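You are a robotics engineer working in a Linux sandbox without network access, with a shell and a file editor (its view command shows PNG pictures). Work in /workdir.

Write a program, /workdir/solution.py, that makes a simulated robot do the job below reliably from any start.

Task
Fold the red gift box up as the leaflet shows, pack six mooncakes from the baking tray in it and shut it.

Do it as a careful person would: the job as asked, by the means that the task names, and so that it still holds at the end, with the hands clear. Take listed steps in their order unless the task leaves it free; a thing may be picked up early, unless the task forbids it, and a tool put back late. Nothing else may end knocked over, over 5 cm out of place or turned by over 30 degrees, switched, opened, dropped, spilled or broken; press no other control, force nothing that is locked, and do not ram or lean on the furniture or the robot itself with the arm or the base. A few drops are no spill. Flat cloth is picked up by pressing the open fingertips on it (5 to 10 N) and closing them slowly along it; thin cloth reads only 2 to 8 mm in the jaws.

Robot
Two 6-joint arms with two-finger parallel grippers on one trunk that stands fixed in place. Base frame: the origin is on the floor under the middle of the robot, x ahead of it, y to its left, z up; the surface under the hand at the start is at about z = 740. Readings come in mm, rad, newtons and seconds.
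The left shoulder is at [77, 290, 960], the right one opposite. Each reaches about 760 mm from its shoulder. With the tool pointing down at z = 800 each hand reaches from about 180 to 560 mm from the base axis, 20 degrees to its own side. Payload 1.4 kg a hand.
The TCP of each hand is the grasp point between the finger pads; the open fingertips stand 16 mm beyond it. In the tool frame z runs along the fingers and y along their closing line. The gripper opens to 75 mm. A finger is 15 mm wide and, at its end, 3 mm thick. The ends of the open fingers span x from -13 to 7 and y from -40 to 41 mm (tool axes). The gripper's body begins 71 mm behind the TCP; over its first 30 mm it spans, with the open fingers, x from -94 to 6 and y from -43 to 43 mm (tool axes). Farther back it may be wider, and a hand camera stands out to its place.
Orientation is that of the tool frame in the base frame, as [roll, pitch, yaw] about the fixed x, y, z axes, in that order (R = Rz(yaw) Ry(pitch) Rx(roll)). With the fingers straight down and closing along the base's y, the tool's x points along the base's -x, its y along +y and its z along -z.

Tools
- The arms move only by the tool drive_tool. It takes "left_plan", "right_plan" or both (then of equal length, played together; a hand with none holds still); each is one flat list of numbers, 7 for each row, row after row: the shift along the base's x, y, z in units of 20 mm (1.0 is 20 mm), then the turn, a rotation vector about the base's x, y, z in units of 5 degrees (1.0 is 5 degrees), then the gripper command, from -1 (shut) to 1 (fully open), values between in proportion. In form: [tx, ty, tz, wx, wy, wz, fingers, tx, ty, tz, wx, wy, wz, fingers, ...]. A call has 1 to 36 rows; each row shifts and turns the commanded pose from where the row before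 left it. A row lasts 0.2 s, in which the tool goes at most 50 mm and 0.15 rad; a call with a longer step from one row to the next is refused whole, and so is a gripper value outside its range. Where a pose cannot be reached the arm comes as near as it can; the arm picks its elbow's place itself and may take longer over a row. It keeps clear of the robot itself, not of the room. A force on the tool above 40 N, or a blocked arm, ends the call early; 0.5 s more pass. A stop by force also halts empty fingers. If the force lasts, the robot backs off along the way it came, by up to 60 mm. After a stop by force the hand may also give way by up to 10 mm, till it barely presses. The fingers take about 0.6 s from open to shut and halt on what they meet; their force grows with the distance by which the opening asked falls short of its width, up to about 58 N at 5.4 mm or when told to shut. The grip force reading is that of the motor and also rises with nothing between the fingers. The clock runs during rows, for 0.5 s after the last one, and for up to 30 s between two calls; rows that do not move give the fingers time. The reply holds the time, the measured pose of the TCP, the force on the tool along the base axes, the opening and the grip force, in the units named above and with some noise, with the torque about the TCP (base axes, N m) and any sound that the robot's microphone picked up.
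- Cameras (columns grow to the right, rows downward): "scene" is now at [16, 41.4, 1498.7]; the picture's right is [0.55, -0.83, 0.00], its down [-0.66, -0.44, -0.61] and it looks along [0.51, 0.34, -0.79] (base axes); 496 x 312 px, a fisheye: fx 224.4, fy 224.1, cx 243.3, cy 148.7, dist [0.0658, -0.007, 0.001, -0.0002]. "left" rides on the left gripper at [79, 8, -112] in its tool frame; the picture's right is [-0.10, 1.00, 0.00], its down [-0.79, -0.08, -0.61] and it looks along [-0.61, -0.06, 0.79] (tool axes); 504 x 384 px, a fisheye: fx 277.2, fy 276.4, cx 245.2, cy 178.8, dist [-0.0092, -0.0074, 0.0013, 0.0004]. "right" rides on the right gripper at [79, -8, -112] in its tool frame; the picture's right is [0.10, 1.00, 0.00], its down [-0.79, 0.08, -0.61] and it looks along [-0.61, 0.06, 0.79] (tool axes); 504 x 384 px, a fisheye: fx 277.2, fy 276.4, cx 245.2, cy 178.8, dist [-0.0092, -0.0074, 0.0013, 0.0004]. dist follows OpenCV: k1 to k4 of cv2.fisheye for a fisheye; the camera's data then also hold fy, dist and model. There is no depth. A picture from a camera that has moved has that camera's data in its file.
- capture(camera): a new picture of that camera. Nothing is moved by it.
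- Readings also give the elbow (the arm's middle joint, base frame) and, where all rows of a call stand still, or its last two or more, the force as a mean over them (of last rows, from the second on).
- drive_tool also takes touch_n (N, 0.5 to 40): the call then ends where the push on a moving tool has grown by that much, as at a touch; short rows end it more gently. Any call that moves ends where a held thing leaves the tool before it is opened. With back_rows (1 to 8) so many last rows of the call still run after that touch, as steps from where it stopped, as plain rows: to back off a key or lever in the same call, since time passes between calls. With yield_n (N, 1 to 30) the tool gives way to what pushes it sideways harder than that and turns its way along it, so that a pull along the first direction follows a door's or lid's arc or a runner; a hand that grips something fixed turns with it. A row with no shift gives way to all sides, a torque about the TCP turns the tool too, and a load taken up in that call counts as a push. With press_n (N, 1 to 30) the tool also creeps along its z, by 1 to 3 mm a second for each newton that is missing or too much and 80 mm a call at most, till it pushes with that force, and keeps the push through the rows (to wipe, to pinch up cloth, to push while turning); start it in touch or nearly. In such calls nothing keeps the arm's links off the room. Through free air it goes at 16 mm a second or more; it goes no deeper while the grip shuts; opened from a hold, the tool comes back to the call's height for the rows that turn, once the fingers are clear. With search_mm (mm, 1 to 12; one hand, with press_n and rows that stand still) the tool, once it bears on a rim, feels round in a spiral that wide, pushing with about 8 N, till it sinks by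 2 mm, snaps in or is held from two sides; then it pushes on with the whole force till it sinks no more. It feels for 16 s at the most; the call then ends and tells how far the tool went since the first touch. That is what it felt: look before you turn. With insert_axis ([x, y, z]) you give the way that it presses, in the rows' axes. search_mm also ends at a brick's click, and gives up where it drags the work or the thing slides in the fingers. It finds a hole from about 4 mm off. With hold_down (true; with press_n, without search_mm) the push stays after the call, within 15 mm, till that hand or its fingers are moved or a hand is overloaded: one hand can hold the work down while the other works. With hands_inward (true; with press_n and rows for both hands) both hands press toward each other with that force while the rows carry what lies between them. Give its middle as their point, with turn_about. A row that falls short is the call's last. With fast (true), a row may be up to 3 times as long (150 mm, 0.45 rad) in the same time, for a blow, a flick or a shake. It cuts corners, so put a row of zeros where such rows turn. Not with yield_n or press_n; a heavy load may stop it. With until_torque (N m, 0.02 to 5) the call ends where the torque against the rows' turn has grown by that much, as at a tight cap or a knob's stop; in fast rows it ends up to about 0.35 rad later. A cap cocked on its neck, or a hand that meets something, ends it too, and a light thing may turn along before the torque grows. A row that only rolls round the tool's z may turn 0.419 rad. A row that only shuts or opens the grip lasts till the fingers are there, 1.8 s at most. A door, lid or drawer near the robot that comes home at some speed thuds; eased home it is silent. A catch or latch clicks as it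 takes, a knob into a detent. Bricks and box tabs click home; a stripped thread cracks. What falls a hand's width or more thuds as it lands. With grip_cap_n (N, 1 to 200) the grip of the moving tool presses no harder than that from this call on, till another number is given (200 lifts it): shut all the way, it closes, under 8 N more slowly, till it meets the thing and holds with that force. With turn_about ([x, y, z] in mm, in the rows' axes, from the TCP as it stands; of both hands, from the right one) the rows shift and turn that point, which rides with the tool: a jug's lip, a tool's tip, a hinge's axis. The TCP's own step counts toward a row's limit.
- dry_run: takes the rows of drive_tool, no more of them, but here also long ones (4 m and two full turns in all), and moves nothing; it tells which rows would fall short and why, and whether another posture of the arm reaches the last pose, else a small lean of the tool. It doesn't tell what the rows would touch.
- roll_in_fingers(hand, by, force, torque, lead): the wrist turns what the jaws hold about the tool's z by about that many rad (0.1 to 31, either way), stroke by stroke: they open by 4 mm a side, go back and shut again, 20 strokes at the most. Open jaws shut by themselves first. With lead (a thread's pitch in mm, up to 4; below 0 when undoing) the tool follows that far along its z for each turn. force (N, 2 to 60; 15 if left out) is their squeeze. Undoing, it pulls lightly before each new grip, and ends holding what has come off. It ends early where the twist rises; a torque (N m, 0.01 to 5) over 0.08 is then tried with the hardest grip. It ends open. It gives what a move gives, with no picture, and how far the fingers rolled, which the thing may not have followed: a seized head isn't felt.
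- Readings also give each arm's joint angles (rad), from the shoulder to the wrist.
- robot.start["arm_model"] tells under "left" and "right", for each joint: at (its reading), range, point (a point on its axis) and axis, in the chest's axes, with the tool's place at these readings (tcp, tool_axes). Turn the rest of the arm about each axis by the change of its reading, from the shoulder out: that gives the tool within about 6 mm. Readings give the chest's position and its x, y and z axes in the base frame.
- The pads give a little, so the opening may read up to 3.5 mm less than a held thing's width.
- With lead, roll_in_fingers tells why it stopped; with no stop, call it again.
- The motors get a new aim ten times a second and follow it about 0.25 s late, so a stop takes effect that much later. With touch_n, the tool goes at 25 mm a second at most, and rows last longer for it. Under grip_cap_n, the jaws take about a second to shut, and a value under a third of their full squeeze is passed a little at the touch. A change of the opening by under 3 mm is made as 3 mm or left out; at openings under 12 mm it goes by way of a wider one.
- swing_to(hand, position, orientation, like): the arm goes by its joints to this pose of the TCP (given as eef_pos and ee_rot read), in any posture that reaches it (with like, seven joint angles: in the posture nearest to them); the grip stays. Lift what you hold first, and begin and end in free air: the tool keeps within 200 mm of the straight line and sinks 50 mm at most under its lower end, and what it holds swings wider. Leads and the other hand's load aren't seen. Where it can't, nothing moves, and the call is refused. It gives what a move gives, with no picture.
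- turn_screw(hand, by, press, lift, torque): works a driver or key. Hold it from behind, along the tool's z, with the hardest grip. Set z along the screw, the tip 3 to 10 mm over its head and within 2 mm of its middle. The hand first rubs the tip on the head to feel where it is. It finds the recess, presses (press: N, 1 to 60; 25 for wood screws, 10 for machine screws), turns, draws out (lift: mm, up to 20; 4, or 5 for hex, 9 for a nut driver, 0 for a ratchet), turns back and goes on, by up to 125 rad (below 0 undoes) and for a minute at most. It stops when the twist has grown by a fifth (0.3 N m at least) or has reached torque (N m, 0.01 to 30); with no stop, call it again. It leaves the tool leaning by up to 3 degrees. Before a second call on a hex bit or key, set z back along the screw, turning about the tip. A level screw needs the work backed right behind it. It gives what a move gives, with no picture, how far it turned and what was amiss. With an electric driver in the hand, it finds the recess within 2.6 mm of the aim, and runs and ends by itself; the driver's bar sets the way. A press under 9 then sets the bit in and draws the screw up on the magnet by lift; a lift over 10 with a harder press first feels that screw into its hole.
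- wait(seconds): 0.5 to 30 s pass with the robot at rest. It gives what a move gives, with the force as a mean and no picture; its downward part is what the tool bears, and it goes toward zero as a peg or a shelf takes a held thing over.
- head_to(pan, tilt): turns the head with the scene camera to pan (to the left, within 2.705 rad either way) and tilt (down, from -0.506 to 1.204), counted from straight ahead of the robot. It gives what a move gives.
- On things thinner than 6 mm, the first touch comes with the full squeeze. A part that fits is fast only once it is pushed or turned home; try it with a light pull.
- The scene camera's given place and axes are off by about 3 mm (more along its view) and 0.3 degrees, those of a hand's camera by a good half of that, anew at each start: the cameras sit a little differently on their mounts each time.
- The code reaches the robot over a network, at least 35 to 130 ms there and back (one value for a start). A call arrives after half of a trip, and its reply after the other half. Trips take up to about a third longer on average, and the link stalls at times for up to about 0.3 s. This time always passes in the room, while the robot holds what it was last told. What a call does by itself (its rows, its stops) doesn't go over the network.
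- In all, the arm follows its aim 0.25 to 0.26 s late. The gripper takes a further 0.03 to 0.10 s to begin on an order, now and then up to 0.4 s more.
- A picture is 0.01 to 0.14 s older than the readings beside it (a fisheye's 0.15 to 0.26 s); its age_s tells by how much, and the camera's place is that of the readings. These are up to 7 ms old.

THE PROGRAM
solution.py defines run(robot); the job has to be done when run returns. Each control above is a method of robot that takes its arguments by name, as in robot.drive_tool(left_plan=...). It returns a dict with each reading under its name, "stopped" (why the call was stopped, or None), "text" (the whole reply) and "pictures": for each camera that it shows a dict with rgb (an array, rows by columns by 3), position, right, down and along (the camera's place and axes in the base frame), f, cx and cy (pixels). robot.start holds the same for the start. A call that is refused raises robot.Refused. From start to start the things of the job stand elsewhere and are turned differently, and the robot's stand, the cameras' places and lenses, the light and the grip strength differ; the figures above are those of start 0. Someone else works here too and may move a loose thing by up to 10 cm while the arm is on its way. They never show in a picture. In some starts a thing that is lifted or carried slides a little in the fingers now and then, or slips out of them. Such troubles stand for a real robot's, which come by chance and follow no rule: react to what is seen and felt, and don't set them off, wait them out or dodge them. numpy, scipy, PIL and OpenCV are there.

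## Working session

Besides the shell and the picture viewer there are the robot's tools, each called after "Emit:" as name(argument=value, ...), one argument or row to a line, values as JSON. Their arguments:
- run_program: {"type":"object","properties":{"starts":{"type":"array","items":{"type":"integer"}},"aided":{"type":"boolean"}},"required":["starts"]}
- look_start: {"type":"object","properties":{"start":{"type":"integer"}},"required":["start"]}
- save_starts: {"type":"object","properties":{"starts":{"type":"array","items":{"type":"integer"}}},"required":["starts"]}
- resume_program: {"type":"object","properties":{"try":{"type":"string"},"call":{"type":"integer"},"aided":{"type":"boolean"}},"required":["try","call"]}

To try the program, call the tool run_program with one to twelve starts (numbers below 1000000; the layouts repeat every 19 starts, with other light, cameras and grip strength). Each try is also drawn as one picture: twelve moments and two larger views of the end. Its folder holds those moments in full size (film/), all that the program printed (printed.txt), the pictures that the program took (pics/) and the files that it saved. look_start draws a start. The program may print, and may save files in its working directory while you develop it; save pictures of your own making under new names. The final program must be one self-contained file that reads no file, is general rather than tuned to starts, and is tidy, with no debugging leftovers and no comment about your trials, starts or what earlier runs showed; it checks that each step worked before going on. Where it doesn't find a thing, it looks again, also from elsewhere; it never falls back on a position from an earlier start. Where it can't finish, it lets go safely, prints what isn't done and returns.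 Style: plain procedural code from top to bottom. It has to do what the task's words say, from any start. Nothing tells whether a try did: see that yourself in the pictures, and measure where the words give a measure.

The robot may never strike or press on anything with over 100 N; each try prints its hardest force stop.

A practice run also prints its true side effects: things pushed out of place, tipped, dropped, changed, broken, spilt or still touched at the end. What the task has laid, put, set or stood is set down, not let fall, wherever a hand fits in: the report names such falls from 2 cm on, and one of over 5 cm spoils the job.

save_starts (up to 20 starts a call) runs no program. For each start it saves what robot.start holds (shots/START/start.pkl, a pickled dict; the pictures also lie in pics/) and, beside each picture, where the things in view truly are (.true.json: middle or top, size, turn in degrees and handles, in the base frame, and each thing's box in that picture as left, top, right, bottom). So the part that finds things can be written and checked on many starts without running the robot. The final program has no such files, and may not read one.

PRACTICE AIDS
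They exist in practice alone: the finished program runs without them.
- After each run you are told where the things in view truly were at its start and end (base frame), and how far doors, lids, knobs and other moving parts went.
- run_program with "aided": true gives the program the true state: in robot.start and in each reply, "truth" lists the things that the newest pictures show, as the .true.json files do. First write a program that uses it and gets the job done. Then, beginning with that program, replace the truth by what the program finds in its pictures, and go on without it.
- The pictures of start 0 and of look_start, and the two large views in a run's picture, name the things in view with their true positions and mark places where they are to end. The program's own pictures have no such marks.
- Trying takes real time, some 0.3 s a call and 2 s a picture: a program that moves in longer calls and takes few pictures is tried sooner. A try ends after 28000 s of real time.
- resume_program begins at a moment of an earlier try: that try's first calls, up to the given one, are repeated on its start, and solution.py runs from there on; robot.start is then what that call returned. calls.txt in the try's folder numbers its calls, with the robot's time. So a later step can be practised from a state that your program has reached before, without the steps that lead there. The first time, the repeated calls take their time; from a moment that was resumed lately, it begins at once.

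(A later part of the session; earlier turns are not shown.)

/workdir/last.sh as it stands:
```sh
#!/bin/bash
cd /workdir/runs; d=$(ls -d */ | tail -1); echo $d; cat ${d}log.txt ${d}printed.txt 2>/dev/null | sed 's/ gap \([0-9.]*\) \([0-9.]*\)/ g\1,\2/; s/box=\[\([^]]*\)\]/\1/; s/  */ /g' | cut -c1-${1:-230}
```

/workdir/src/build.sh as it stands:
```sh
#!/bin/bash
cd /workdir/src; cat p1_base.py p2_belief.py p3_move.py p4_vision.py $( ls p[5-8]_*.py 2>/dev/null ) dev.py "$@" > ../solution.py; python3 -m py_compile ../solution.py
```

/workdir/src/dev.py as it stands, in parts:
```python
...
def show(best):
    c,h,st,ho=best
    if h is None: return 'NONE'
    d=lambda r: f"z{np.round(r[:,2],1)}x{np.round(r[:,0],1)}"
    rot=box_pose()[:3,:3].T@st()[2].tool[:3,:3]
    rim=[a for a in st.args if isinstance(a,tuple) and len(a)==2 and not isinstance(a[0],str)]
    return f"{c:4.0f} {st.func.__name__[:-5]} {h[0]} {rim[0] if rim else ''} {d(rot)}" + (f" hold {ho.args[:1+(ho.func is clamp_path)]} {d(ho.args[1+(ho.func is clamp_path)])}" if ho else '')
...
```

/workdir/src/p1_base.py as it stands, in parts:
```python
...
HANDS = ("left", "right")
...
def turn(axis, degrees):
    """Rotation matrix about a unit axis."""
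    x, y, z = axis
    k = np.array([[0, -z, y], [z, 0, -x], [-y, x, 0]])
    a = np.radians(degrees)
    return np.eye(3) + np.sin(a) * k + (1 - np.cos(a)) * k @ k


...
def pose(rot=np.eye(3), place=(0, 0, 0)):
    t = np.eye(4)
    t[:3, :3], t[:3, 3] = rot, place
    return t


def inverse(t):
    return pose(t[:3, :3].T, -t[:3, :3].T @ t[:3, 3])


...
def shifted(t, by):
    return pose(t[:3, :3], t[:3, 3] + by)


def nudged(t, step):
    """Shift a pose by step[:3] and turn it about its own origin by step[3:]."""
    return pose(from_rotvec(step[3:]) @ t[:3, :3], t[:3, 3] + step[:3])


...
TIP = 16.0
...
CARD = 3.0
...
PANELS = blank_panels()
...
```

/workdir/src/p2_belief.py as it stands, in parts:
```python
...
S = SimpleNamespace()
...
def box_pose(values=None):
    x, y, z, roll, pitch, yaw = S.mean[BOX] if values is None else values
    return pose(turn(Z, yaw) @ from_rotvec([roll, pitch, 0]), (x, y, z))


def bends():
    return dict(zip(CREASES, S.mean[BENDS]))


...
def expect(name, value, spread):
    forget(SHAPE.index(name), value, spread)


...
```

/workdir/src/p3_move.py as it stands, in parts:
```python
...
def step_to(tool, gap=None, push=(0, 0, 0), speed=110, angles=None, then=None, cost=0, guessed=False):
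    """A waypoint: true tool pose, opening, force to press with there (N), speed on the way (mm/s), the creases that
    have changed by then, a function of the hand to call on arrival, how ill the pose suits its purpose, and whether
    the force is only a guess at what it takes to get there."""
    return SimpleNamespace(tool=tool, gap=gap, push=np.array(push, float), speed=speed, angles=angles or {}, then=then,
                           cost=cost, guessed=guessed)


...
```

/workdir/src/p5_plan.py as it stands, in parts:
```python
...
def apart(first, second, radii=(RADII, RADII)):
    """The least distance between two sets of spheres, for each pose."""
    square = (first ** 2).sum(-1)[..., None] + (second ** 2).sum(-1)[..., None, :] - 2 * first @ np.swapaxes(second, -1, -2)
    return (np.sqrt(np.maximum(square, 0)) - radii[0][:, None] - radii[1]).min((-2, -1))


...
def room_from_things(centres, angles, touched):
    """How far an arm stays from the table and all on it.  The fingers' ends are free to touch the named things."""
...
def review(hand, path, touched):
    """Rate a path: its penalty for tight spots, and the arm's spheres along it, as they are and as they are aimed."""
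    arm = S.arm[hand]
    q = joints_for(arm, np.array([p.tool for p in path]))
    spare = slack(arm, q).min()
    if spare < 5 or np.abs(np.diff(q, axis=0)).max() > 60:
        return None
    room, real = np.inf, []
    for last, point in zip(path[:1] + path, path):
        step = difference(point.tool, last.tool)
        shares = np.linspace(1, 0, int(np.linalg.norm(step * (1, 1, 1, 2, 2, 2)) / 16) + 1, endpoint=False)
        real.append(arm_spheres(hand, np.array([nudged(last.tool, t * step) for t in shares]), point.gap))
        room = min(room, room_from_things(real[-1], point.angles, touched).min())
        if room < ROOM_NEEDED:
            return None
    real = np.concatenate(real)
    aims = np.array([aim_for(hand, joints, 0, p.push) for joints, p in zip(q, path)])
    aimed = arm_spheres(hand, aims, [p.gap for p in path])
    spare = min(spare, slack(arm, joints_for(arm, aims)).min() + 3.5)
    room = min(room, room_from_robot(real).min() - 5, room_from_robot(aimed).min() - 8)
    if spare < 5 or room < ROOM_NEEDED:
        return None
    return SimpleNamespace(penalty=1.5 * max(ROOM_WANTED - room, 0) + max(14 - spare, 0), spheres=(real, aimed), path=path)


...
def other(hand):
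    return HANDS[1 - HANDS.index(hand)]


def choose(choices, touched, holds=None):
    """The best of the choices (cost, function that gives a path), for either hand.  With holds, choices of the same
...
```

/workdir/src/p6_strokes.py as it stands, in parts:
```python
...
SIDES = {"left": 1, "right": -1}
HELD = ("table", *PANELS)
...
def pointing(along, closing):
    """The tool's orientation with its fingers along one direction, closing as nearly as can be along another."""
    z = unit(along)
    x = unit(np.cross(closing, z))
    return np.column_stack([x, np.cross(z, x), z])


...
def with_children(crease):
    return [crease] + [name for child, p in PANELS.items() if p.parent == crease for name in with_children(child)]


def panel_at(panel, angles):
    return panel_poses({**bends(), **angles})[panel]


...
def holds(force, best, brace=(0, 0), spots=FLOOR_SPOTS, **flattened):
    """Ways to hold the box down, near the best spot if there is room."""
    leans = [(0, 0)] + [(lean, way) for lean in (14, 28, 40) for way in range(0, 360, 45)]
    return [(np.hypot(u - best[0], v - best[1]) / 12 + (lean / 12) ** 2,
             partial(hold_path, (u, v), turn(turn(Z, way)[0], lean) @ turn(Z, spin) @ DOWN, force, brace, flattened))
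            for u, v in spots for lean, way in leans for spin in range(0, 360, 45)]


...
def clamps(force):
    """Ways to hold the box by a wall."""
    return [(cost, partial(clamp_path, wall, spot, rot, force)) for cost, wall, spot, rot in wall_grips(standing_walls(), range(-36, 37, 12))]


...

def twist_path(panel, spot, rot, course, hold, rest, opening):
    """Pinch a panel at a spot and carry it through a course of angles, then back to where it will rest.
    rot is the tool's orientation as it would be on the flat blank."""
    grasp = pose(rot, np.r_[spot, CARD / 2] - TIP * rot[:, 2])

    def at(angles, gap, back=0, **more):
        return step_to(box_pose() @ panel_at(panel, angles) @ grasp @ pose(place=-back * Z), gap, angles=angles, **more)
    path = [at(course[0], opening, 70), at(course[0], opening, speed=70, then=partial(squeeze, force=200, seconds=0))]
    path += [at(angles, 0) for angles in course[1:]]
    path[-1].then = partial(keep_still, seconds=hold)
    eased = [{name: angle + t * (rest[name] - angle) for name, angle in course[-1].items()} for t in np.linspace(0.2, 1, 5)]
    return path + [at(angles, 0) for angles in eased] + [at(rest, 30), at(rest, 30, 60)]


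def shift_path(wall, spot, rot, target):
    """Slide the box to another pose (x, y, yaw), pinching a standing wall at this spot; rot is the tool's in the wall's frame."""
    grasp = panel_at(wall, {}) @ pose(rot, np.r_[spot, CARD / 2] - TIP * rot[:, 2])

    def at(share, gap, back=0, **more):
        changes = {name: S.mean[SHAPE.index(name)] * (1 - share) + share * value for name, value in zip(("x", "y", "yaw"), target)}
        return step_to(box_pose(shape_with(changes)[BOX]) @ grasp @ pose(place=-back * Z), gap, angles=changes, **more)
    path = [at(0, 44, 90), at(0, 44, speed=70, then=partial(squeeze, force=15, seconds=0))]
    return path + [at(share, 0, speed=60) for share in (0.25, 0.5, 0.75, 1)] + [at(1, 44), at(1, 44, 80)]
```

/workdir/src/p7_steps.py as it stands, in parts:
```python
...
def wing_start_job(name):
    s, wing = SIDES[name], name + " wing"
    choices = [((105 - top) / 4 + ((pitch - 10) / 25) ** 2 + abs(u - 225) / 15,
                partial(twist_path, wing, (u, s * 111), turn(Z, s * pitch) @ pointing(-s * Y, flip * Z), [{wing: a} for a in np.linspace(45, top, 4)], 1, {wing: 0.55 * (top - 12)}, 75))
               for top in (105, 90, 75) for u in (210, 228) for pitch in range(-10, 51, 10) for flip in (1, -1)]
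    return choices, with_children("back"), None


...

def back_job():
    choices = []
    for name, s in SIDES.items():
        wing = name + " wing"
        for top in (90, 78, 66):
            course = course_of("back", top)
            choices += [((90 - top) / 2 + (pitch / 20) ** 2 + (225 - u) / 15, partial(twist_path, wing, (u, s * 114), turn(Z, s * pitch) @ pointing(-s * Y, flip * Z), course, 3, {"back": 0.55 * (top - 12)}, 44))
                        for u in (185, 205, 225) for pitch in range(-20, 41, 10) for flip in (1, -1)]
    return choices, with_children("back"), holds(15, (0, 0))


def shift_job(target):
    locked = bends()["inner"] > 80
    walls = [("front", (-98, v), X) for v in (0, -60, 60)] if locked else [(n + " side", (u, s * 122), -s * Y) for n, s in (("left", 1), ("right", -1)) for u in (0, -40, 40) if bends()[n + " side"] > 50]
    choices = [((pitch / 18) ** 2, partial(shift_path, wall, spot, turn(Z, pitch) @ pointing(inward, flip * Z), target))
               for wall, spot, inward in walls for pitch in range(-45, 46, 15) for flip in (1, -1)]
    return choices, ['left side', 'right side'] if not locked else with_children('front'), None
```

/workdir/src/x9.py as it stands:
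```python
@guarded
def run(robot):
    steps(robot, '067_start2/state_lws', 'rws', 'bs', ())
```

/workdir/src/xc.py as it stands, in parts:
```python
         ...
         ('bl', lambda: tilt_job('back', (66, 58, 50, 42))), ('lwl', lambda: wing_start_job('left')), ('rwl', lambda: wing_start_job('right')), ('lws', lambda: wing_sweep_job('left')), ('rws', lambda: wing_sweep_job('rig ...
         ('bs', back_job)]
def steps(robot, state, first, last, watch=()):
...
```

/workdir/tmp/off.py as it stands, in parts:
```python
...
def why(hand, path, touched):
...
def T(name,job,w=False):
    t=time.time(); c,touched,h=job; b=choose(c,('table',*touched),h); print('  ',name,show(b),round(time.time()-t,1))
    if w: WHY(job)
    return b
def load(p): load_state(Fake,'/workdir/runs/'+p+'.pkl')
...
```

```bash
cd /workdir; ./last.sh 170 | cut -c1-150
```

```text
068_start2/
===== rws
PLAN 6 sweep r (200, -138.6) z[ 0.3 0.4 -0.9]x[-0.5 0.8 0.2] hold ((185, 10),) z[ 0.2 -0.2 -1. ]x[-1. -0. -0.2]
#261 t=615 l tip [191.5 11.2 101.6] e [0.6 1.1 0.5] [] F [-3.7 1.2 -0.1] g0.0,45.9 | 324 156 741 6 0 lw=102 
#262 look left n=69 ok=0.99 chi=0 box [319.3 160.2 6.9] | 324 156 741 6 0 lw=102
#263 t=619 l tip [191.9 8.7 4.8] e [ 1. -1.4 0.7] [0] F [ 1.5 2.8 20.9] g0.0,45.9 | 325 156 754 6 9 lw=102 back=10 
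#264 t=622 r tip [ 205. -141. 95.5] e [ 0.2 -0.3 4.1] [] F [-4.7 -1.6 -0.3] g0.0,45.8 | 325 156 754 6 9 lw=102 back=10 
#266 t=625 r tip [ 204.2 -123.8 21.7] e [-0.6 5. 8.9] [0, 43] F [-8. -4.5 1.2] g0.0,46.8 | 325 156 754 6 9 rw=56 lw=102 back=10 rs=89 
#267 t=626 r tip [ 204.5 -113.9 27.2] e [-0.4 6.7 7.1] [0, 58] F [-5.3 -4.6 0.2] g0.0,45.7 | 325 156 754 6 9 rw=71 lw=102 back=10 rs=89 
 gain 0.64 [ 0.1 0.9 -1.8]
#268 t=627 r tip [ 201.3 -110.9 22.6] e [ 0.9 0.1 -1. ] [0, 73] F [-4.5 -5.4 0.6] g0.0,46.2 | 325 156 754 6 9 rw=75 lw=102 back=10 rs=89 
 gain 0.63 [-0.5 0. -0.2]
#269 t=628 r tip [ 201.4 -109.8 23.9] e [ 1.7 -5.4 -4.4] [0, 88] F [-2.3 -5.3 -1.6] g0.0,45.7 | 325 156 754 6 9 rw=76 lw=102 back=10 rs=89 
 gain 0.75 [-1.2 -0.2 2.5]
#270 t=628 r tip [ 201.3 -108.5 25. ] e [ 2.4 -3.9 -6. ] [0, 88] F [ 6.1 -1.4 -2.7] g0.0,46.0 | 325 156 754 6 9 rw=80 lw=102 back=10 rs=89 
 gain 0.84 [-1.9 -0.4 4.5]
#271 t=629 r tip [ 198.7 -103.5 26.8] e [ 0.5 -7.1 -7.1] [0, 104] F [ 0.3 -4.5 -0.3] g0.0,46.0 | 325 156 754 6 9 rw=91 lw=102 back=10 rs=89 
 gain 1.02 [-1.2 1.5 6.7]
#272 t=630 r tip [192.9 -87.1 35. ] e [-6.2 7.5 -1.1] [0, 104] F [-0.5 -4.5 -0.8] g0.0,46.0 | 325 156 754 6 9 rw=116 lw=102 back=10 rs=89 
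 gain 0.8 [3.2 1. 2.3]
#273 t=631 r tip [193.3 -85.9 34.8] e [-10.2 9.8 3.2] [0, 104] F [-7.3 -5.4 2.5] g0.0,46.0 | 325 156 754 6 9 rw=118 lw=102 back=10 rs=89 
 gain 0.56 [ 7.4 0.3 -2.3]
#274 t=632 r tip [199.2 -82.9 30.7] e [-8.3 5.7 5.3] [0, 119] F [-2.4 -2.1 2.8] g0.0,46.0 | 325 156 754 6 9 rw=125 lw=102 back=10 rs=89 
 gain 0.45 [ 8.2 -1.6 -4.7]
#275 t=633 r tip [201.7 -78.2 23.8] e [-6.4 5. 4.8] [0, 134] F [-9.2 -5.5 4.5] g0.0,46.9 | 325 156 754 6 9 rw=138 lw=102 back=10 rs=89 
 gain 0.4 [ 7.5 -3.4 -4.4]
#276 t=634 r tip [201.9 -74.9 20.4] e [-5.2 4.2 7.1] [0, 150] F [-3.3 -3. 3.9] g0.0,45.7 | 325 156 754 6 9 rw=147 lw=102 back=10 rs=89 
 gain 0.47 [ 6.6 -5. -3.4]
#277 t=635 r tip [202.6 -72.4 15.1] e [-3.4 4.3 8.1] [0, 165] F [-4.3 -3. 4. ] g0.0,45.6 | 325 156 754 6 9 rw=157 lw=102 back=10 rs=89 
 gain 0.59 [ 5.1 -5.5 -1.7]
#278 t=636 r tip [202.5 -72.2 8.9] e [-2. 4.8 0.2] [0, 165] F [4. 1.7 3.2] g0.0,46.0 | 325 156 754 6 9 rw=168 lw=102 back=10 rs=89 
 gain 0.56 [ 3.6 -4.8 -1.4]
#279 t=636 r tip [202.4 -72. 9.6] e [-0.6 4.1 0.6] [0, 165] F [4.5 1.3 0.9] g0.0,46.1 | 325 156 754 6 9 rw=166 lw=102 back=10 rs=89 
 gain 0.55 [ 2.1 -4.2 -1.2]
wait 325 156 754 6 9 rw=166 lw=102 back=10 rs=89
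#281 t=645 r tip [ 195.3 -110.8 93.3] e [-4.8 2.8 -5.9] [0, 94] F [ 0.2 0.5 -1.6] g0.0,46.3 | 325 156 754 6 9 lw=102 back=10 rw=98 rs=89 
#282 t=648 l tip [189.8 9.6 96.9] e [-1.1 -0.5 -4.2] [] F [ 0.2 -0.1 -1.5] g0.0,46.1 | 324 156 741 6 0 rw=98 lw=102 back=10 rs=89 
 cheat right wing 94 98.1
#283 look right n=101 ok=0.91 chi=1 box [320.8 158. 7.3] | 324 156 741 6 0 rw=98 back=10
#284 t=651 r tip [ -83.8 -468.6 243.4] e [-2.6 2.9 -0.7] [] F [2.5 0.4 1.4] g75.0,0.0 | 324 156 741 6 0 
#285 t=654 l tip [ -8.3 254.8 244. ] e [ 0.3 -0.4 0. ] [] F [2.2 0.6 0.6] g75.0,0.0 | 324 156 741 6 0 
#286 look scene n=391 ok=0.97 chi=5 box [319.7 159.5 6.9] | 324 156 741 6 0
STATE rws after call 286
===== bs
PLAN 38 twist l (205, 114) z[ 0.5 0.2 -0.8]x[-0.8 0. -0.5] hold ((0, -66),) z[ 0. 0.5 -0.9]x[-0. -0.9 -0.5]
#287 t=663 r tip [ 0.5 -59. 104.8] e [0.5 1.7 2. ] [] F [-3.2 -3.3 0.1] g0.0,39.1 | 324 156 741 6 0 
#288 look right n=201 ok=0.95 chi=1 box [319.5 159.6 6.9] lw=105 | 324 156 741 6 0
#289 t=667 r tip [ -2.2 -59.5 7.2] e [-2.2 1.2 1.4] [] F [-1.1 -1.6 16.7] g0.0,38.3 | 324 156 741 6 0 
#290 t=670 l tip [177.8 76. 103.3] e [-0.4 0.9 1.1] [] F [-3.2 1.4 0.5] g44.1,0.0 | 324 156 741 6 0 
#291 look left n=80 ok=0.84 chi=9 box [321.8 158.7 6.9] lw=105 | 324 156 741 6 0
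#293 t=672 l tip [200.1 89.4 37.6] e [-0.7 -3.3 -0.8] [9] F [ 0.7 -0.3 0.5] g44.1,0.1 | 324 156 741 6 0 
#294 t=674 l tip [201.2 92.2 38.1] e [ 0.5 -0.5 -0.3] [9] F [ 0.8 -0.1 2.2] g2.1,60.0 | 324 155 741 6 0 lw=105 back=9 
#295 t=678 l tip [115.2 93.9 121.1] e [ 1.1 1.2 -4.4] [66] F [ 4.7 0.4 -1. ] g2.1,60.3 | 324 156 741 6 0 lw=105 lid=4 
wait 324 156 741 6 0 lw=105 lid=4
#297 t=685 l tip [142.6 76.5 123. ] e [-0.4 -1.3 -0.8] [30] F [ 2.4 -0.3 -1.1] g30.0,0.0 | 324 156 741 6 0 back=25 
#298 t=688 r tip [ -5. -57.7 99.9] e [-2.9 1.9 -2.9] [] F [ 0.2 -0.9 -1.6] g0.0,38.8 | 324 156 741 6 0 
 cheat left wing 105 101.6
#299 look left n=68 ok=0.85 chi=2 box [320.6 157.8 6.7] back=25 | 324 156 741 6 0
#300 t=691 l tip [ -9.4 253.6 243.1] e [ 1.3 -1.6 -0.9] [] F [ 1.5 -0.9 -2.1] g75.0,0.0 | 324 156 741 6 0 back=25 
#301 t=695 r tip [ -78.7 -470.8 244.1] e [-2.1 1.3 0.1] [] F [ 1.8 -0.8 2.1] g75.0,0.1 | 324 156 741 6 0 back=25 
#302 look scene n=403 ok=0.97 chi=4 box [319.7 160.2 6.5] back=25 | 324 156 741 6 0 back=25
STATE bs after call 302
```

```bash
cd /workdir/src; cat >> p7_steps.py <<'E'


def flap_job():
    choices = []
    for top in (100, 90, 80, 70):
        for pitch in range(-100, 101, 10):
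            for v in (-68, -30, 30, 68) if abs(pitch) < 40 else (68 * np.sign(pitch),):
                for start in (0, 25, 45):
                    course = [{"flap": a} for a in np.linspace(start, top, 5)]
                    choices += [((100 - top) / 3 + start / 15, partial(twist_path, "flap", (286, v), turn(Z, pitch) @ pointing(-X, flip * Z), course, 0, {"flap": 0.55 * (top - 12)}, 75))
                                for flip in (1, -1)]
    return choices, with_children("back"), None
E
./build.sh xc.py x9.py; cd ../tmp; cat > t5.py <<'E'
exec(open('/workdir/tmp/off.py').read())
load('068_start2/state_bs')
S.things={}
for (x,y,yaw) in [(320,160,7),(300,100,0),(300,100,30),(350,150,45),(300,150,-20),(350,50,60)]:
  for back,lid in ((9,0),(25,0),(43,0),(43,35)):
    S.mean[[0,1,5]]=x,y,yaw; expect('back',back,1); expect('lid',lid,1)
    c,touched,h=flap_job(); b=choose(c,('table',*touched),h)
    print((x,y,yaw),back,lid,show(b), b[2] and [round(a['flap']) for a in b[2].args[3][::4]])
E
OMP_NUM_THREADS=1 python3 t5.py
```

```text
(320, 160, 7) 9 0 NONE None
(320, 160, 7) 25 0 NONE None
(320, 160, 7) 43 0   10 twist r (286, np.int64(-68)) z[ 0.1  0.9 -0.3]x[ 0.2 -0.3 -0.9] [45, 100]
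(320, 160, 7) 43 35    2 twist r (286, np.int64(-68)) z[ 0.1  0.9 -0.3]x[ 0.2 -0.3 -0.9] [0, 100]
(300, 100, 0) 9 0 NONE None
(300, 100, 0) 25 0 NONE None
(300, 100, 0) 43 0    7 twist r (286, np.int64(-68)) z[-0.   0.9 -0.3]x[-0.1 -0.3 -0.9] [25, 100]
(300, 100, 0) 43 35    6 twist r (286, -30) z[ 0.5  0.3 -0.8]x[ 0.2 -0.9 -0.3] [25, 100]
(300, 100, 30) 9 0 NONE None
(300, 100, 30) 25 0    4 twist l (286, np.int64(68)) z[-0.1 -0.6 -0.8]x[ 0.1 -0.8  0.6] [45, 100]
(300, 100, 30) 43 0    3 twist l (286, np.int64(68)) z[-0.  -0.8 -0.6]x[ 0.  -0.6  0.8] [25, 100]
(300, 100, 30) 43 35    3 twist r (286, np.int64(-68)) z[ 0.4  0.9 -0.3]x[ 0.6 -0.5 -0.6] [45, 100]
(350, 150, 45) 9 0 NONE None
(350, 150, 45) 25 0    6 twist l (286, np.int64(68)) z[-0.1 -0.6 -0.8]x[-0.1  0.8 -0.6] [45, 100]
(350, 150, 45) 43 0    4 twist l (286, np.int64(68)) z[-0.  -0.8 -0.6]x[-0.   0.6 -0.8] [25, 100]
(350, 150, 45) 43 35    5 twist l (286, -68) z[ 0.5 -0.3 -0.8]x[ 0.2  0.9 -0.3] [25, 100]
(300, 150, -20) 9 0    3 twist r (286, np.int64(-68)) z[-0.2  0.9 -0.5]x[-0.3 -0.5 -0.8] [45, 100]
(300, 150, -20) 25 0    4 twist r (286, np.int64(-68)) z[-0.1  1.  -0.2]x[-0.4 -0.2 -0.9] [25, 100]
(300, 150, -20) 43 0    2 twist r (286, np.int64(-68)) z[-0.1  1.  -0.2]x[-0.4 -0.2 -0.9] [0, 100]
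(300, 150, -20) 43 35    7 twist r (286, np.int64(-68)) z[ 0.1  0.9 -0.5]x[ 0.2 -0.5 -0.9] [0, 90]
(350, 50, 60) 9 0    4 twist l (286, np.int64(68)) z[-0.4 -0.8 -0.5]x[-0.5  0.6 -0.6] [25, 100]
(350, 50, 60) 25 0    3 twist l (286, -30) z[-0.3 -0.5 -0.8]x[-0.2  0.9 -0.5] [25, 100]
(350, 50, 60) 43 0    1 twist l (286, np.int64(68)) z[-0.3 -0.6 -0.7]x[-0.2  0.8 -0.6] [0, 100]
(350, 50, 60) 43 35    7 twist r (286, 30) z[ 0.6  0.5 -0.6]x[ 0.4 -0.9 -0.3] [45, 100]
```

```bash
cd /workdir/src; python3 - <<'E'
s=open('p6_strokes.py').read()
i=s.index('def twist_path'); j=s.index('def shift_path')
s=s[:i]+'''def twist_path(crease, panel, spot, rot, course, hold, opening, slip=0):
    """Pinch a panel at a spot and carry it through a course of a crease's angles, then back to where it will rest.
    rot is the tool's orientation as it would be on the flat blank.  With slip, the pinch is light, and the panel makes
    that share of its turn between the fingers."""
    grasp, rest = pose(rot, np.r_[spot, CARD / 2] - TIP * rot[:, 2]), max(0.55 * (course[-1] - 12), bends()[crease])
    axis = (box_pose() @ panel_at(crease, {}))[:3, :3] @ PANELS[crease].axis

    def at(angle, gap, back=0, **more):
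        tool = nudged(box_pose() @ panel_at(panel, {crease: angle}) @ grasp, np.r_[0, 0, 0, -slip * (angle - course[0]) * axis])
        return step_to(shifted(tool, -back * tool[:3, 2]), gap, angles={crease: angle}, **more)
    path = [at(course[0], opening, 70), at(course[0], opening, speed=70, then=partial(squeeze, force=9 if slip else 200, seconds=0))]
    path += [at(angle, 0) for angle in course[1:]]
    path[-1].then = partial(keep_still, seconds=hold)
    return path + [at(angle, 0) for angle in np.linspace(course[-1], rest, 6)[1:]] + [at(rest, 30), at(rest, 30, 60)]


'''+s[j:]
open('p6_strokes.py','w').write(s)
s=open('p7_steps.py').read()
s=s.replace("partial(twist_path, wing, (u, s * 111), turn(Z, s * pitch) @ pointing(-s * Y, flip * Z), [{wing: a} for a in np.linspace(45, top, 4)], 1, {wing: 0.55 * (top - 12)}, 75))",
"partial(twist_path, wing, wing, (u, s * 111), turn(Z, s * pitch) @ pointing(-s * Y, flip * Z), np.linspace(45, top, 4), 1, 75))")
i=s.index('def back_job'); j=s.index('def shift_job')
s=s[:i]+'''def back_job():
    course = np.linspace(bends()["back"], 90, 7)
    choices = [(6 * slip + (pitch / 20) ** 2 + (225 - u) / 15,
                partial(twist_path, "back", name + " wing", (u, s * 114), turn(Z, s * pitch) @ pointing(-s * Y, flip * Z), course, 3, 44, slip))
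               for name, s in SIDES.items() for u in (205, 225) for pitch in range(-30, 31, 10) for flip in (1, -1) for slip in (0.25, 0.45, 0.65)]
    return choices, with_children("back"), holds(15, (0, 0)) + clamps(8)


'''+s[j:]
i=s.index('def flap_job')
s=s[:i]+'''def flap_job():
    grips = [(pitch, v) for pitch in range(-100, 101, 10) for v in ((-68, -30, 30, 68) if abs(pitch) < 40 else (68 * np.sign(pitch),))]
    choices = [((100 - top) / 3 + start / 15,
                partial(twist_path, "flap", "flap", (288, v), turn(Z, pitch) @ pointing(-X, flip * Z), np.linspace(start, top, 5), 0, 60 + start / 3))
               for top in (100, 90, 80) for start in (0, 25, 45) for pitch, v in grips for flip in (1, -1)]
    return choices, with_children("back"), None
'''
open('p7_steps.py','w').write(s)
s=open('xc.py').read()
s=s.replace("('bs', back_job)]","('bs', back_job), ('bs2', back_job), ('flap', flap_job)]")
open('xc.py','w').write(s)
s=open('dev.py').read()
s=s.replace("rim=[a for a in st.args if isinstance(a,tuple) and len(a)==2 and not isinstance(a[0],str)]","rim=[tuple(map(int,a)) for a in st.args if isinstance(a,tuple) and len(a)==2 and not isinstance(a[0],str)]")
open('dev.py','w').write(s)
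E
cat > x9.py <<'E'
@guarded
def run(robot):
    steps(robot, '068_start2/state_rws', 'bs2', 'flap', ('flap',))
E
./build.sh xc.py x9.py; cd ../tmp; cat > t5.py <<'E'
exec(open('/workdir/tmp/off.py').read())
load('068_start2/state_rws')
b=T('bs',back_job()); print(b[2].args[-1])
S.things={}
for (x,y,yaw) in [(300,100,0),(300,100,30),(350,150,45),(300,150,-20),(350,50,60),(380,160,10)]:
    S.mean[[0,1,5]]=x,y,yaw; b=T(str((x,y,yaw)),back_job()); print(b[2] and b[2].args[-1])
E
OMP_NUM_THREADS=1 python3 t5.py
```

```text
   bs NONE 1.1Traceback (most recent call last):
  File "/workdir/tmp/t5.py", line 3, in <module>
    b=T('bs',back_job()); print(b[2].args[-1])
                                ^^^^^^^^^
AttributeError: 'NoneType' object has no attribute 'args'
```

```bash
cd /workdir/tmp; cat > t5.py <<'E'
exec(open('/workdir/tmp/off.py').read())
load('068_start2/state_rws')
b=T('bs',back_job(),True)
c=back_job()[0]
for cost,st in c:
    if st.args[1]=='left wing' and st.args[2][0]==225:
        p=st(); r=why('left',p,('table',*with_children('back')))
        print(round(cost,1),st.args[-1],np.round((inverse(box_pose())@p[1].tool)[:3,2],1),np.round((inverse(box_pose())@p[1].tool)[:3,0],1),np.round((inverse(box_pose())@p[7].tool)[:3,2],1),r)
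E
OMP_NUM_THREADS=1 python3 t5.py
```

```text
   bs NONE 1.1
      left [('J6-', 77, -31), ('J3-', 33, -24), ('J4-', 14, -13), ('ok right wing/fing@7', 12, 16), ('ok plateaim@7', 8, 10), ('J4+', 3, -8), ('left wing/fing@7', 3, 2), ('J3+', 3, 0), ('J6+', 3, -67)]
      right [('J3-', 138, -19), ('J6-', 22, -28), ('J6+', 4, -64), ('J4-', 2, -25), ('top/cam@7', 1, -24), ('ok plateaim@7', 1, 3)]
3.8 0.25 [-0.4  0.2 -0.9] [ 0.9  0.1 -0.3] [ 0.6  0.2 -0.8] ('J6-', np.float64(-46.56960784445202))
5.0 0.45 [-0.4  0.2 -0.9] [ 0.9  0.1 -0.3] [ 0.4  0.2 -0.9] ('J6-', np.float64(-46.56960784445202))
6.2 0.65 [-0.4  0.2 -0.9] [ 0.9  0.1 -0.3] [ 0.1  0.2 -1. ] ('J6-', np.float64(-46.56960784445202))
3.8 0.25 [-0.4  0.2 -0.9] [-0.9 -0.1  0.3] [ 0.6  0.2 -0.8] ('J3-', np.float64(-69.52986724722793))
5.0 0.45 [-0.4  0.2 -0.9] [-0.9 -0.1  0.3] [ 0.4  0.2 -0.9] ('J3-', np.float64(-69.52986724722793))
6.2 0.65 [-0.4  0.2 -0.9] [-0.9 -0.1  0.3] [ 0.1  0.2 -1. ] ('J3-', np.float64(-69.52986724722793))
2.5 0.25 [-0.2  0.2 -1. ] [ 1.   0.1 -0.2] [ 0.7  0.2 -0.6] ('J6-', np.float64(-46.83673221116719))
3.7 0.45 [-0.2  0.2 -1. ] [ 1.   0.1 -0.2] [ 0.5  0.2 -0.8] ('J6-', np.float64(-46.83673221116719))
4.9 0.65 [-0.2  0.2 -1. ] [ 1.   0.1 -0.2] [ 0.3  0.2 -0.9] ('J6-', np.float64(-46.83673221116719))
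2.5 0.25 [-0.2  0.2 -1. ] [-1.  -0.1  0.2] [ 0.7  0.2 -0.6] ('J3-', np.float64(-46.741422305890296))
3.7 0.45 [-0.2  0.2 -1. ] [-1.  -0.1  0.2] [ 0.5  0.2 -0.8] ('J3-', np.float64(-46.741422305890296))
4.9 0.65 [-0.2  0.2 -1. ] [-1.  -0.1  0.2] [ 0.3  0.2 -0.9] ('J3-', np.float64(-46.741422305890296))
1.8 0.25 [-0.   0.2 -1. ] [ 1.  0. -0.] [ 0.8  0.2 -0.5] ('J6-', np.float64(-47.60182399748443))
3.0 0.45 [-0.   0.2 -1. ] [ 1.  0. -0.] [ 0.7  0.2 -0.7] ('J6-', np.float64(-47.60182399748443))
4.2 0.65 [-0.   0.2 -1. ] [ 1.  0. -0.] [ 0.4  0.2 -0.9] ('J6-', np.float64(-47.60182399748443))
1.8 0.25 [-0.   0.2 -1. ] [-1. -0.  0.] [ 0.8  0.2 -0.5] ('J3-', np.float64(-23.937858873986336))
3.0 0.45 [-0.   0.2 -1. ] [-1. -0.  0.] [ 0.7  0.2 -0.7] ('J3-', np.float64(-23.937858873986336))
4.2 0.65 [-0.   0.2 -1. ] [-1. -0.  0.] [ 0.4  0.2 -0.9] ('J3-', np.float64(-23.937858873986336))
1.5 0.25 [ 0.2  0.2 -1. ] [ 1.  -0.   0.2] [ 0.9  0.2 -0.3] ('J6-', np.float64(-48.9741144133957))
2.7 0.45 [ 0.2  0.2 -1. ] [ 1.  -0.   0.2] [ 0.8  0.2 -0.6] ('J6-', np.float64(-48.9741144133957))
3.9 0.65 [ 0.2  0.2 -1. ] [ 1.  -0.   0.2] [ 0.6  0.2 -0.8] ('J6-', np.float64(-48.9741144133957))
1.5 0.25 [ 0.2  0.2 -1. ] [-1.   0.  -0.2] [ 0.9  0.2 -0.3] ('ok plateaim@7', np.float64(8.531186913107746))
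2.7 0.45 [ 0.2  0.2 -1. ] [-1.   0.  -0.2] [ 0.8  0.2 -0.6] ('ok left wing/fing@7', np.float64(6.381658084252454))
3.9 0.65 [ 0.2  0.2 -1. ] [-1.   0.  -0.2] [ 0.6  0.2 -0.8] ('left wing/fing@7', np.float64(1.6583932511424102))
1.8 0.25 [ 0.3  0.2 -0.9] [ 0.9 -0.   0.3] [ 1.   0.2 -0.2] ('J6-', np.float64(-55.78275266403692))
3.0 0.45 [ 0.3  0.2 -0.9] [ 0.9 -0.   0.3] [ 0.9  0.2 -0.4] ('J6-', np.float64(-51.07189012522393))
4.2 0.65 [ 0.3  0.2 -0.9] [ 0.9 -0.   0.3] [ 0.7  0.2 -0.7] ('J6-', np.float64(-51.07189012522393))
1.8 0.25 [ 0.3  0.2 -0.9] [-0.9  0.  -0.3] [ 1.   0.2 -0.2] ('J3+', np.float64(-2.621366575352795))
3.0 0.45 [ 0.3  0.2 -0.9] [-0.9  0.  -0.3] [ 0.9  0.2 -0.4] ('ok plateaim@7', np.float64(4.624163641196141))
4.2 0.65 [ 0.3  0.2 -0.9] [-0.9  0.  -0.3] [ 0.7  0.2 -0.7] ('ok left wing/fing@7', np.float64(3.2488611618296304))
2.5 0.25 [ 0.5  0.2 -0.8] [ 0.9 -0.1  0.5] [1.  0.2 0. ] ('J4-', np.float64(-67.23310560020818))
3.7 0.45 [ 0.5  0.2 -0.8] [ 0.9 -0.1  0.5] [ 0.9  0.2 -0.3] ('J6-', np.float64(-53.99863185637018))
4.9 0.65 [ 0.5  0.2 -0.8] [ 0.9 -0.1  0.5] [ 0.8  0.2 -0.5] ('J6-', np.float64(-53.99863185637018))
2.5 0.25 [ 0.5  0.2 -0.8] [-0.9  0.1 -0.5] [1.  0.2 0. ] ('J4-', np.float64(-40.068945327191386))
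3.7 0.45 [ 0.5  0.2 -0.8] [-0.9  0.1 -0.5] [ 0.9  0.2 -0.3] ('ok plateaim@7', np.float64(9.711117770027016))
4.9 0.65 [ 0.5  0.2 -0.8] [-0.9  0.1 -0.5] [ 0.8  0.2 -0.5] ('ok plateaim@7', np.float64(5.382270417689938))
3.8 0.25 [ 0.6  0.2 -0.7] [ 0.8 -0.1  0.6] [1.  0.2 0.2] ('J4-', np.float64(-82.5728536417887))
5.0 0.45 [ 0.6  0.2 -0.7] [ 0.8 -0.1  0.6] [ 1.   0.2 -0.1] ('J6+', np.float64(-66.59226317023477))
6.2 0.65 [ 0.6  0.2 -0.7] [ 0.8 -0.1  0.6] [ 0.9  0.2 -0.4] ('J6-', np.float64(-57.79603046143099))
3.8 0.25 [ 0.6  0.2 -0.7] [-0.8  0.1 -0.6] [1.  0.2 0.2] ('J4-', np.float64(-78.14029474031102))
5.0 0.45 [ 0.6  0.2 -0.7] [-0.8  0.1 -0.6] [ 1.   0.2 -0.1] ('J4-', np.float64(-12.525158078668795))
6.2 0.65 [ 0.6  0.2 -0.7] [-0.8  0.1 -0.6] [ 0.9  0.2 -0.4] ('ok plateaim@7', np.float64(5.35126051789635))
```

```bash
cd /workdir/tmp; cat >> off.py <<'E'
def why_hold(job, n=6):
    c,touched,hs=job; S.blocks={}; out=[]
    for hand in HANDS:
        held=[(hc,h,review(other(hand),h(),HELD)) for hc,h in hs]; held=[x for x in held if x[2]]
        for cost,st in c:
            w=review(hand,st(),('table',*touched))
            if not w: continue
            best=max(((min(apart(a,b[-1:]).min() for a,b in zip(w.spheres,r.spheres)),i) for i,(hc,h,r) in enumerate(held)),default=None)
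            if best: out.append((round(best[0]),round(min(room_from_things(held[best[1]][2].spheres[0][-1:],p.angles,HELD).min() for p in w.path)),show((cost,hand,st,held[best[1]][1]))))
    for o in sorted(out,reverse=True)[:n]: print('    ',*o)
E
cat > t5.py <<'E'
exec(open('/workdir/tmp/off.py').read())
load('068_start2/state_rws')
why_hold(back_job())
S.things={}
for (x,y,yaw) in [(300,100,0),(300,100,30),(350,150,45),(300,150,-20),(350,50,60),(380,160,10),(340,120,10)]:
    S.mean[[0,1,5]]=x,y,yaw; b=T(str((x,y,yaw)),back_job()); print(b[2] and b[2].args[-1])
E
OMP_NUM_THREADS=1 python3 t5.py
```

```text
   (300, 100, 0) NONE 1.1
None
   (300, 100, 30) NONE 1.0
None
   (350, 150, 45) NONE 1.0
None
   (300, 150, -20) NONE 1.2
None
   (350, 50, 60)   50 twist l (205, -114) z[ 0.1 -0.1 -1. ]x[ 1.  -0.   0.1] hold ((0, 66),) z[ 0.6  0.  -0.8]x[-0.8  0.  -0.6] 12.5
0.45
   (380, 160, 10) NONE 1.0
None
   (340, 120, 10) NONE 1.1
None
```

```bash
cd /workdir/src; python3 - <<'E'
s=open('p5_plan.py').read()
s=s.replace('''        room = min(room, room_from_things(real[-1], point.angles, touched).min())
''','''        room = min(room, room_from_things(real[-1][:None if point.angles == last.angles else 1], point.angles, touched).min())
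''')
open('p5_plan.py','w').write(s)
E
./build.sh xc.py x9.py; cd ../tmp; OMP_NUM_THREADS=1 python3 t5.py
```

```text
     132 -10    3 twist l (225, 114) z[ 0.3  0.2 -0.9]x[-1.   0.  -0.3] hold ((0, -66),) z[ 0.   0.6 -0.8]x[-1.  0.  0.]
     131 -10    2 twist l (225, 114) z[ 0.3  0.2 -0.9]x[-0.9  0.  -0.3] hold ((0, -66),) z[ 0.   0.6 -0.8]x[-1.  0.  0.]
     128 -10    4 twist l (225, 114) z[ 0.4  0.2 -0.9]x[-0.9  0.  -0.4] hold ((0, -66),) z[ 0.   0.6 -0.8]x[-1.  0.  0.]
     128 -10    3 twist l (225, 114) z[ 0.4  0.2 -0.9]x[-0.9  0.  -0.4] hold ((0, -66),) z[ 0.   0.6 -0.8]x[-1.  0.  0.]
     126 -10    4 twist l (205, 114) z[ 0.4  0.2 -0.9]x[-0.9  0.  -0.4] hold ((0, -66),) z[ 0.   0.6 -0.8]x[-1.  0.  0.]
     126 -10    3 twist l (205, 114) z[ 0.3  0.2 -0.9]x[-0.9  0.  -0.3] hold ((0, -66),) z[ 0.   0.6 -0.8]x[-1.  0.  0.]
   (300, 100, 0)   36 twist l (225, 114) z[ 0.3  0.2 -0.9]x[-1.   0.  -0.3] hold ((-42, -66),) z[ 0.   0.5 -0.9]x[-0.  -0.9 -0.5] 7.0
0.45
   (300, 100, 30)   30 twist l (225, 114) z[ 0.1  0.2 -1. ]x[-1.  -0.  -0.1] hold ('front', (-94, -60)) z[ 0.   0.6 -0.8]x[ 0.  -0.8 -0.6] 15.6
0.45
   (350, 150, 45)   20 twist l (225, 114) z[ 0.4  0.2 -0.9]x[-0.9  0.  -0.4] hold ('front', (-94, -60)) z[ 0.   0.6 -0.8]x[ 0.  -0.8 -0.6] 6.3
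0.45
   (300, 150, -20) NONE 8.4
None
   (350, 50, 60)   19 twist l (225, -114) z[-0.1 -0.1 -1. ]x[-1.   0.   0.1] hold ((0, 0),) z[ 0.2  0.  -1. ]x[-0. -1. -0.] 15.3
0.45
   (380, 160, 10)    5 twist l (225, 114) z[ 0.6  0.2 -0.8]x[-0.8  0.1 -0.6] hold ('front', (-94, -60)) z[ 0.   0.4 -0.9]x[ 0.  -0.9 -0.4] 0.7
0.45
   (340, 120, 10)    7 twist l (225, 114) z[ 0.3  0.2 -0.9]x[-0.9  0.  -0.3] hold ('front', (-94, -60)) z[ 0.   0.4 -0.9]x[ 0.  -0.9 -0.4] 0.9
0.25
```

```bash
cd /workdir/tmp; cat > t5.py <<'E'
exec(open('/workdir/tmp/off.py').read())
load('068_start2/state_rws')
b=T('bs',back_job()); print(b[2] and b[2].args[-1])
E
OMP_NUM_THREADS=1 python3 t5.py
```

```text
   bs   22 twist l (225, 114) z[ 0.3  0.2 -0.9]x[-0.9  0.  -0.3] hold ('front', (-94, -60)) z[ 0.   0.4 -0.9]x[ 0.  -0.9 -0.4] 6.3
0.25
```

Emit:
resume_program(
  try="068_start2",
  call=286,
  aided=true,
)

```text
start 2: the program ran to its end; ended at 706 s after 19 calls; force stops 0; side effects: none; picture: runs/069_start2/film.png
truly, at the start (base frame, mm): red gift box middle [438.0, 181.0, 741.0], turned -72.0 degrees; mooncake middle [402.0, -154.0, 756.0], turned 135.0 degrees; red gift box inside top [439.0, 182.0, 743.0], turned -72.0 degrees; mooncake middle [322.0, -145.0, 756.0], turned 101.0 degrees; mooncake middle [410.0, -74.0, 756.0], turned 118.0 degrees; mooncake middle [330.0, -66.0, 756.0], turned 84.0 degrees; mooncake middle [489.0, -82.0, 756.0], turned 152.0 degrees; mooncake middle [481.0, -162.0, 756.0], turned 169.0 degrees; baking tray middle [406.0, -114.0, 746.0], turned -96.0 degrees; red gift box inner wall middle [289.0, 133.0, 741.0], turned to -0.0 degrees (shut 90.0, open 0.0); red gift box wall top middle [315.0, 142.0, 741.0], turned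 to -0.0 degrees (shut 90.0, open 0.0); red gift box front wall middle [341.0, 150.0, 741.0], turned to -0.0 degrees (shut 90.0, open 0.0); red gift box right front ear middle [379.0, 30.0, 741.0], turned to -0.0 degrees (shut 90.0, open 0.0); red gift box left front ear middle [302.0, 270.0, 741.0], turned to -0.0 degrees (shut 90.0, open 0.0); red gift box right side middle [476.0, 61.0, 741.0], turned to 0.0 degrees (shut 90.0, open 0.0); yellow t-shirt middle [616.0, -312.0, 752.0], its own corners (two of the hem, then the upper outer ends) [[491.0, -241.0, 742.0], [504.0, -238.0, 752.0], [592.0, -322.0, 756.0], [597.0, -338.0, 745.0]], the middle of its top edge [518.0, -383.0, 749.0], 25% lying open
truly, at the end (base frame, mm): red gift box middle [325.0, 155.0, 741.0], turned -85.0 degrees; mooncake middle [402.0, -154.0, 756.0], turned 135.0 degrees; red gift box inside top [326.0, 155.0, 743.0], turned -85.0 degrees; mooncake middle [322.0, -145.0, 756.0], turned 101.0 degrees; mooncake middle [410.0, -74.0, 756.0], turned 118.0 degrees; mooncake middle [330.0, -66.0, 756.0], turned 84.0 degrees; mooncake middle [489.0, -82.0, 756.0], turned 152.0 degrees; mooncake middle [481.0, -162.0, 756.0], turned 169.0 degrees; red gift box left side middle [315.0, 255.0, 766.0], turned to 91.1 degrees (shut 90.0, open 0.0); red gift box left lid wing middle [484.0, 263.0, 826.0], turned to 101.6 degrees (shut 90.0, open 0.0); red gift box left back ear middle [391.0, 235.0, 765.0], turned to 89.3 degrees (shut 90.0, open 0.0); red gift box wall top middle [252.0, 148.0, 791.0], turned to 81.6 degrees (shut 90.0, open 0.0); red gift box inner wall middle [255.0, 148.0, 767.0], turned to 97.5 degrees (shut 90.0, open 0.0); baking tray middle [406.0, -114.0, 746.0],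 turned -96.0 degrees; red gift box front wall middle [248.0, 148.0, 766.0], turned to 89.5 degrees (shut 90.0, open 0.0); red gift box back wall middle [421.0, 164.0, 755.0], turned to 34.3 degrees (shut 90.0, open 0.0)
truly, parts that move: red gift box inner wall turns from 90 (shut) to 0 (open) degrees: -0 at the start, -0 to 99.3 on the way, 97.5 at the end; red gift box wall top turns from 90 (shut) to 0 (open) degrees: -0 at the start, -0 to 81.9 on the way, 81.6 at the end; red gift box front wall turns from 90 (shut) to 0 (open) degrees: -0 at the start, -0 to 90.4 on the way, 89.5 at the end; red gift box right front ear turns from 90 (shut) to 0 (open) degrees: -0 at the start, -0 to 89.6 on the way, 89.6 at the end; red gift box left front ear turns from 90 (shut) to 0 (open) degrees: -0 at the start, -0 to -0 on the way, -0 at the end; red gift box right side turns from 90 (shut) to 0 (open) degrees: 0 at the start, 0 to 88.9 on the way, 88.9 at the end; red gift box left side turns from 90 (shut) to 0 (open) degrees: 91.1 at the start, 91.1 to 91.1 on the way, 91.1 at the end; red gift box left back ear turns from 90 (shut) to 0 (open) degrees: 88.7 at the start, 88.6 to 89.3 on the way, 89.3 at the end
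```

```bash
cd /workdir; ./last.sh 170 | cut -c1-170
```

```text
069_start2/
===== bs2
PLAN 22 twist l (225, 114) z[ 0.3 0.2 -0.9]x[-0.9 0. -0.3] hold ('front', (-94, -60)) z[ 0. 0.4 -0.9]x[ 0. -0.9 -0.4]
#287 t=664 r tip [-74.2 -94.6 96. ] e [-1.2 0. -0.6] [] F [-0.9 -1.1 0.5] g49.6,0.0 | 324 156 741 6 0 rfe=90 rs=89 
#288 look right n=220 ok=0.94 chi=3 box [319.4 159.5 6.9] | 324 156 741 6 0 rs=89
#289 t=666 r tip [-73.9 -57.6 20.6] e [-0.9 2.4 1.6] [] F [-1.6 -4.2 1.7] g49.6,0.0 | 324 156 741 6 0 rs=89 
#290 t=669 r tip [-72.4 -55.1 20.5] e [0.6 4.9 1.5] [] F [-1.8 -2.2 0.6] g8.6,60.4 | 324 157 742 6 0 rs=89 
#291 t=670 r tip [-71. -55.3 21.2] e [2. 4.7 2.2] [90] F [ 3.6 3. 10.4] g8.6,59.8 | 324 157 742 6 0 front=90 rs=89 
#292 t=674 l tip [213.6 75.7 109.9] e [3.8 0.8 1.5] [] F [-6.5 2.3 -0.1] g44.3,0.1 | 323 157 742 6 0 front=90 rs=89 lw=102 
#293 look left n=88 ok=0.77 chi=2 box [318.9 159.7 7.1] | 323 157 742 6 0 front=90 rs=89 lw=102
#295 t=676 l tip [220.7 89.4 44.1] e [ 0.3 -3.3 2.6] [9] F [ 1.9 -0.3 0.6] g44.3,0.1 | 323 157 742 6 0 lw=102 front=90 rs=89 
#296 t=680 l tip [219.9 92.1 39.2] e [-0.6 -0.6 -2.3] [9] F [-2.6 0.7 0.5] g2.5,12.4 | 324 156 741 6 0 front=90 rs=89 
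#297 t=684 l tip [ 64. 93.9 149. ] e [4.5 1.2 4.3] [90] F [ 4.6 -1.7 -1.7] g2.9,12.8 | 322 157 743 7 1 front=90 rs=89 lid=2 
wait 322 157 743 7 1 front=90 rs=89 lid=2
#299 t=691 l tip [139.6 76.2 160.7] e [-0.4 -1.5 -0.3] [43] F [ 0.3 0.1 -1.1] g30.0,0.0 | 325 155 742 5 0 front=90 rs=89 lw=102 
#300 t=695 r tip [-77.3 -94.4 92.9] e [-4.5 0.2 -3.7] [] F [ 2.2 3.5 -1.4] g50.0,0.1 | 325 155 741 5 0 lw=102 rs=89 
#301 look left n=90 ok=0.82 chi=11 box [325.1 155.7 5.3] back=33 | 325 155 741 5 0
#302 t=698 l tip [-19.9 256.4 243.6] e [ 1.5 -1. -0.4] [] F [ 0.8 -0.3 -0.2] g74.8,0.1 | 325 155 741 5 0 back=34 
#303 t=702 r tip [ -70.5 -469.6 244.2] e [-1.5 1.8 0.2] [] F [ 0.4 -0.3 -0.5] g74.8,0.0 | 325 155 741 5 0 back=34 
#304 look scene n=410 ok=0.98 chi=23 box [320.6 159. 5.3] back=33 | 325 155 741 5 0 back=34
STATE bs2 after call 304
===== flap
PLAN NONE
Traceback (most recent call last):
 File "solution.py", line 1514, in run
 try: f(robot)
 ~^^^^^^^
 File "solution.py", line 1541, in run
 steps(robot, '068_start2/state_rws', 'bs2', 'flap', ('flap',))
 ~~~~~^^^^^^^^^^^^^^^^^^^^^^^^^^^^^^^^^^^^^^^^^^^^^^^^^^^^^^^^^
 File "solution.py", line 1536, in steps
 do(name, job())
 ~~^^^^^^^^^^^^^
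 File "solution.py", line 1510, in do
 carry_out(*job); save_state(name)
 ~~~~~~~~~^^^^^^
 File "solution.py", line 1319, in carry_out
 raise Failed("no pose of the hands fits")
<run_path>.Failed: no pose of the hands fits

peek 325 155 741 5 0
```

```bash
cd /workdir/tmp; cat > t5.py <<'E'
exec(open('/workdir/tmp/off.py').read())
load('069_start2/state_bs2')
b=T('flap',flap_job(),True)
S.things={}
for yaw in (-10,5,20,35,50):
  for y in (80,130,180):
    row=[]
    for x in (290,320,350,380):
        S.mean[[0,1,5]]=x,y,yaw
        c,touched,h=flap_job(); b=choose(c,('table',*touched),h); row.append(f"{b[0]:4.0f}{(b[1] or ' ')[0]}")
    print(yaw,y,*row)
E
time OMP_NUM_THREADS=1 python3 t5.py
```

```text
   flap NONE 3.2
      left [('J3-', 626, -33), ('J4+', 130, -37)]
      right [('J4+', 420, -210), ('J3-', 293, -4), ('J6+', 22, -26), ('J5-', 9, -1), ('J6-', 8, -59), ('J4-', 2, 0), ('mooncake5/cam@0', 1, -18), ('baking tray7/cam@12', 1, -23)]
-10 80    4r    5r    5r    5r
-10 130    5r    7r    3r    3r
-10 180    1r    1r    2r    2r
5 80  inf   inf   inf   inf 
5 130  inf   inf   inf   inf 
5 180   10r  inf   inf   inf 
20 80    6l    4l    3l    5l
20 130    7l   10l  inf   inf 
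20 180   29l  inf   inf   inf 
35 80    4l    4l    6l    3l
35 130    3l    7l    6l    3l
35 180    7l    6l    4l    7l
50 80    6l    3l    4l    2l
50 130    7l    7l    2l    2l
50 180    5l    3l    6l    6l
real	1m46.836s
user	1m46.547s
sys	0m0.109s
```

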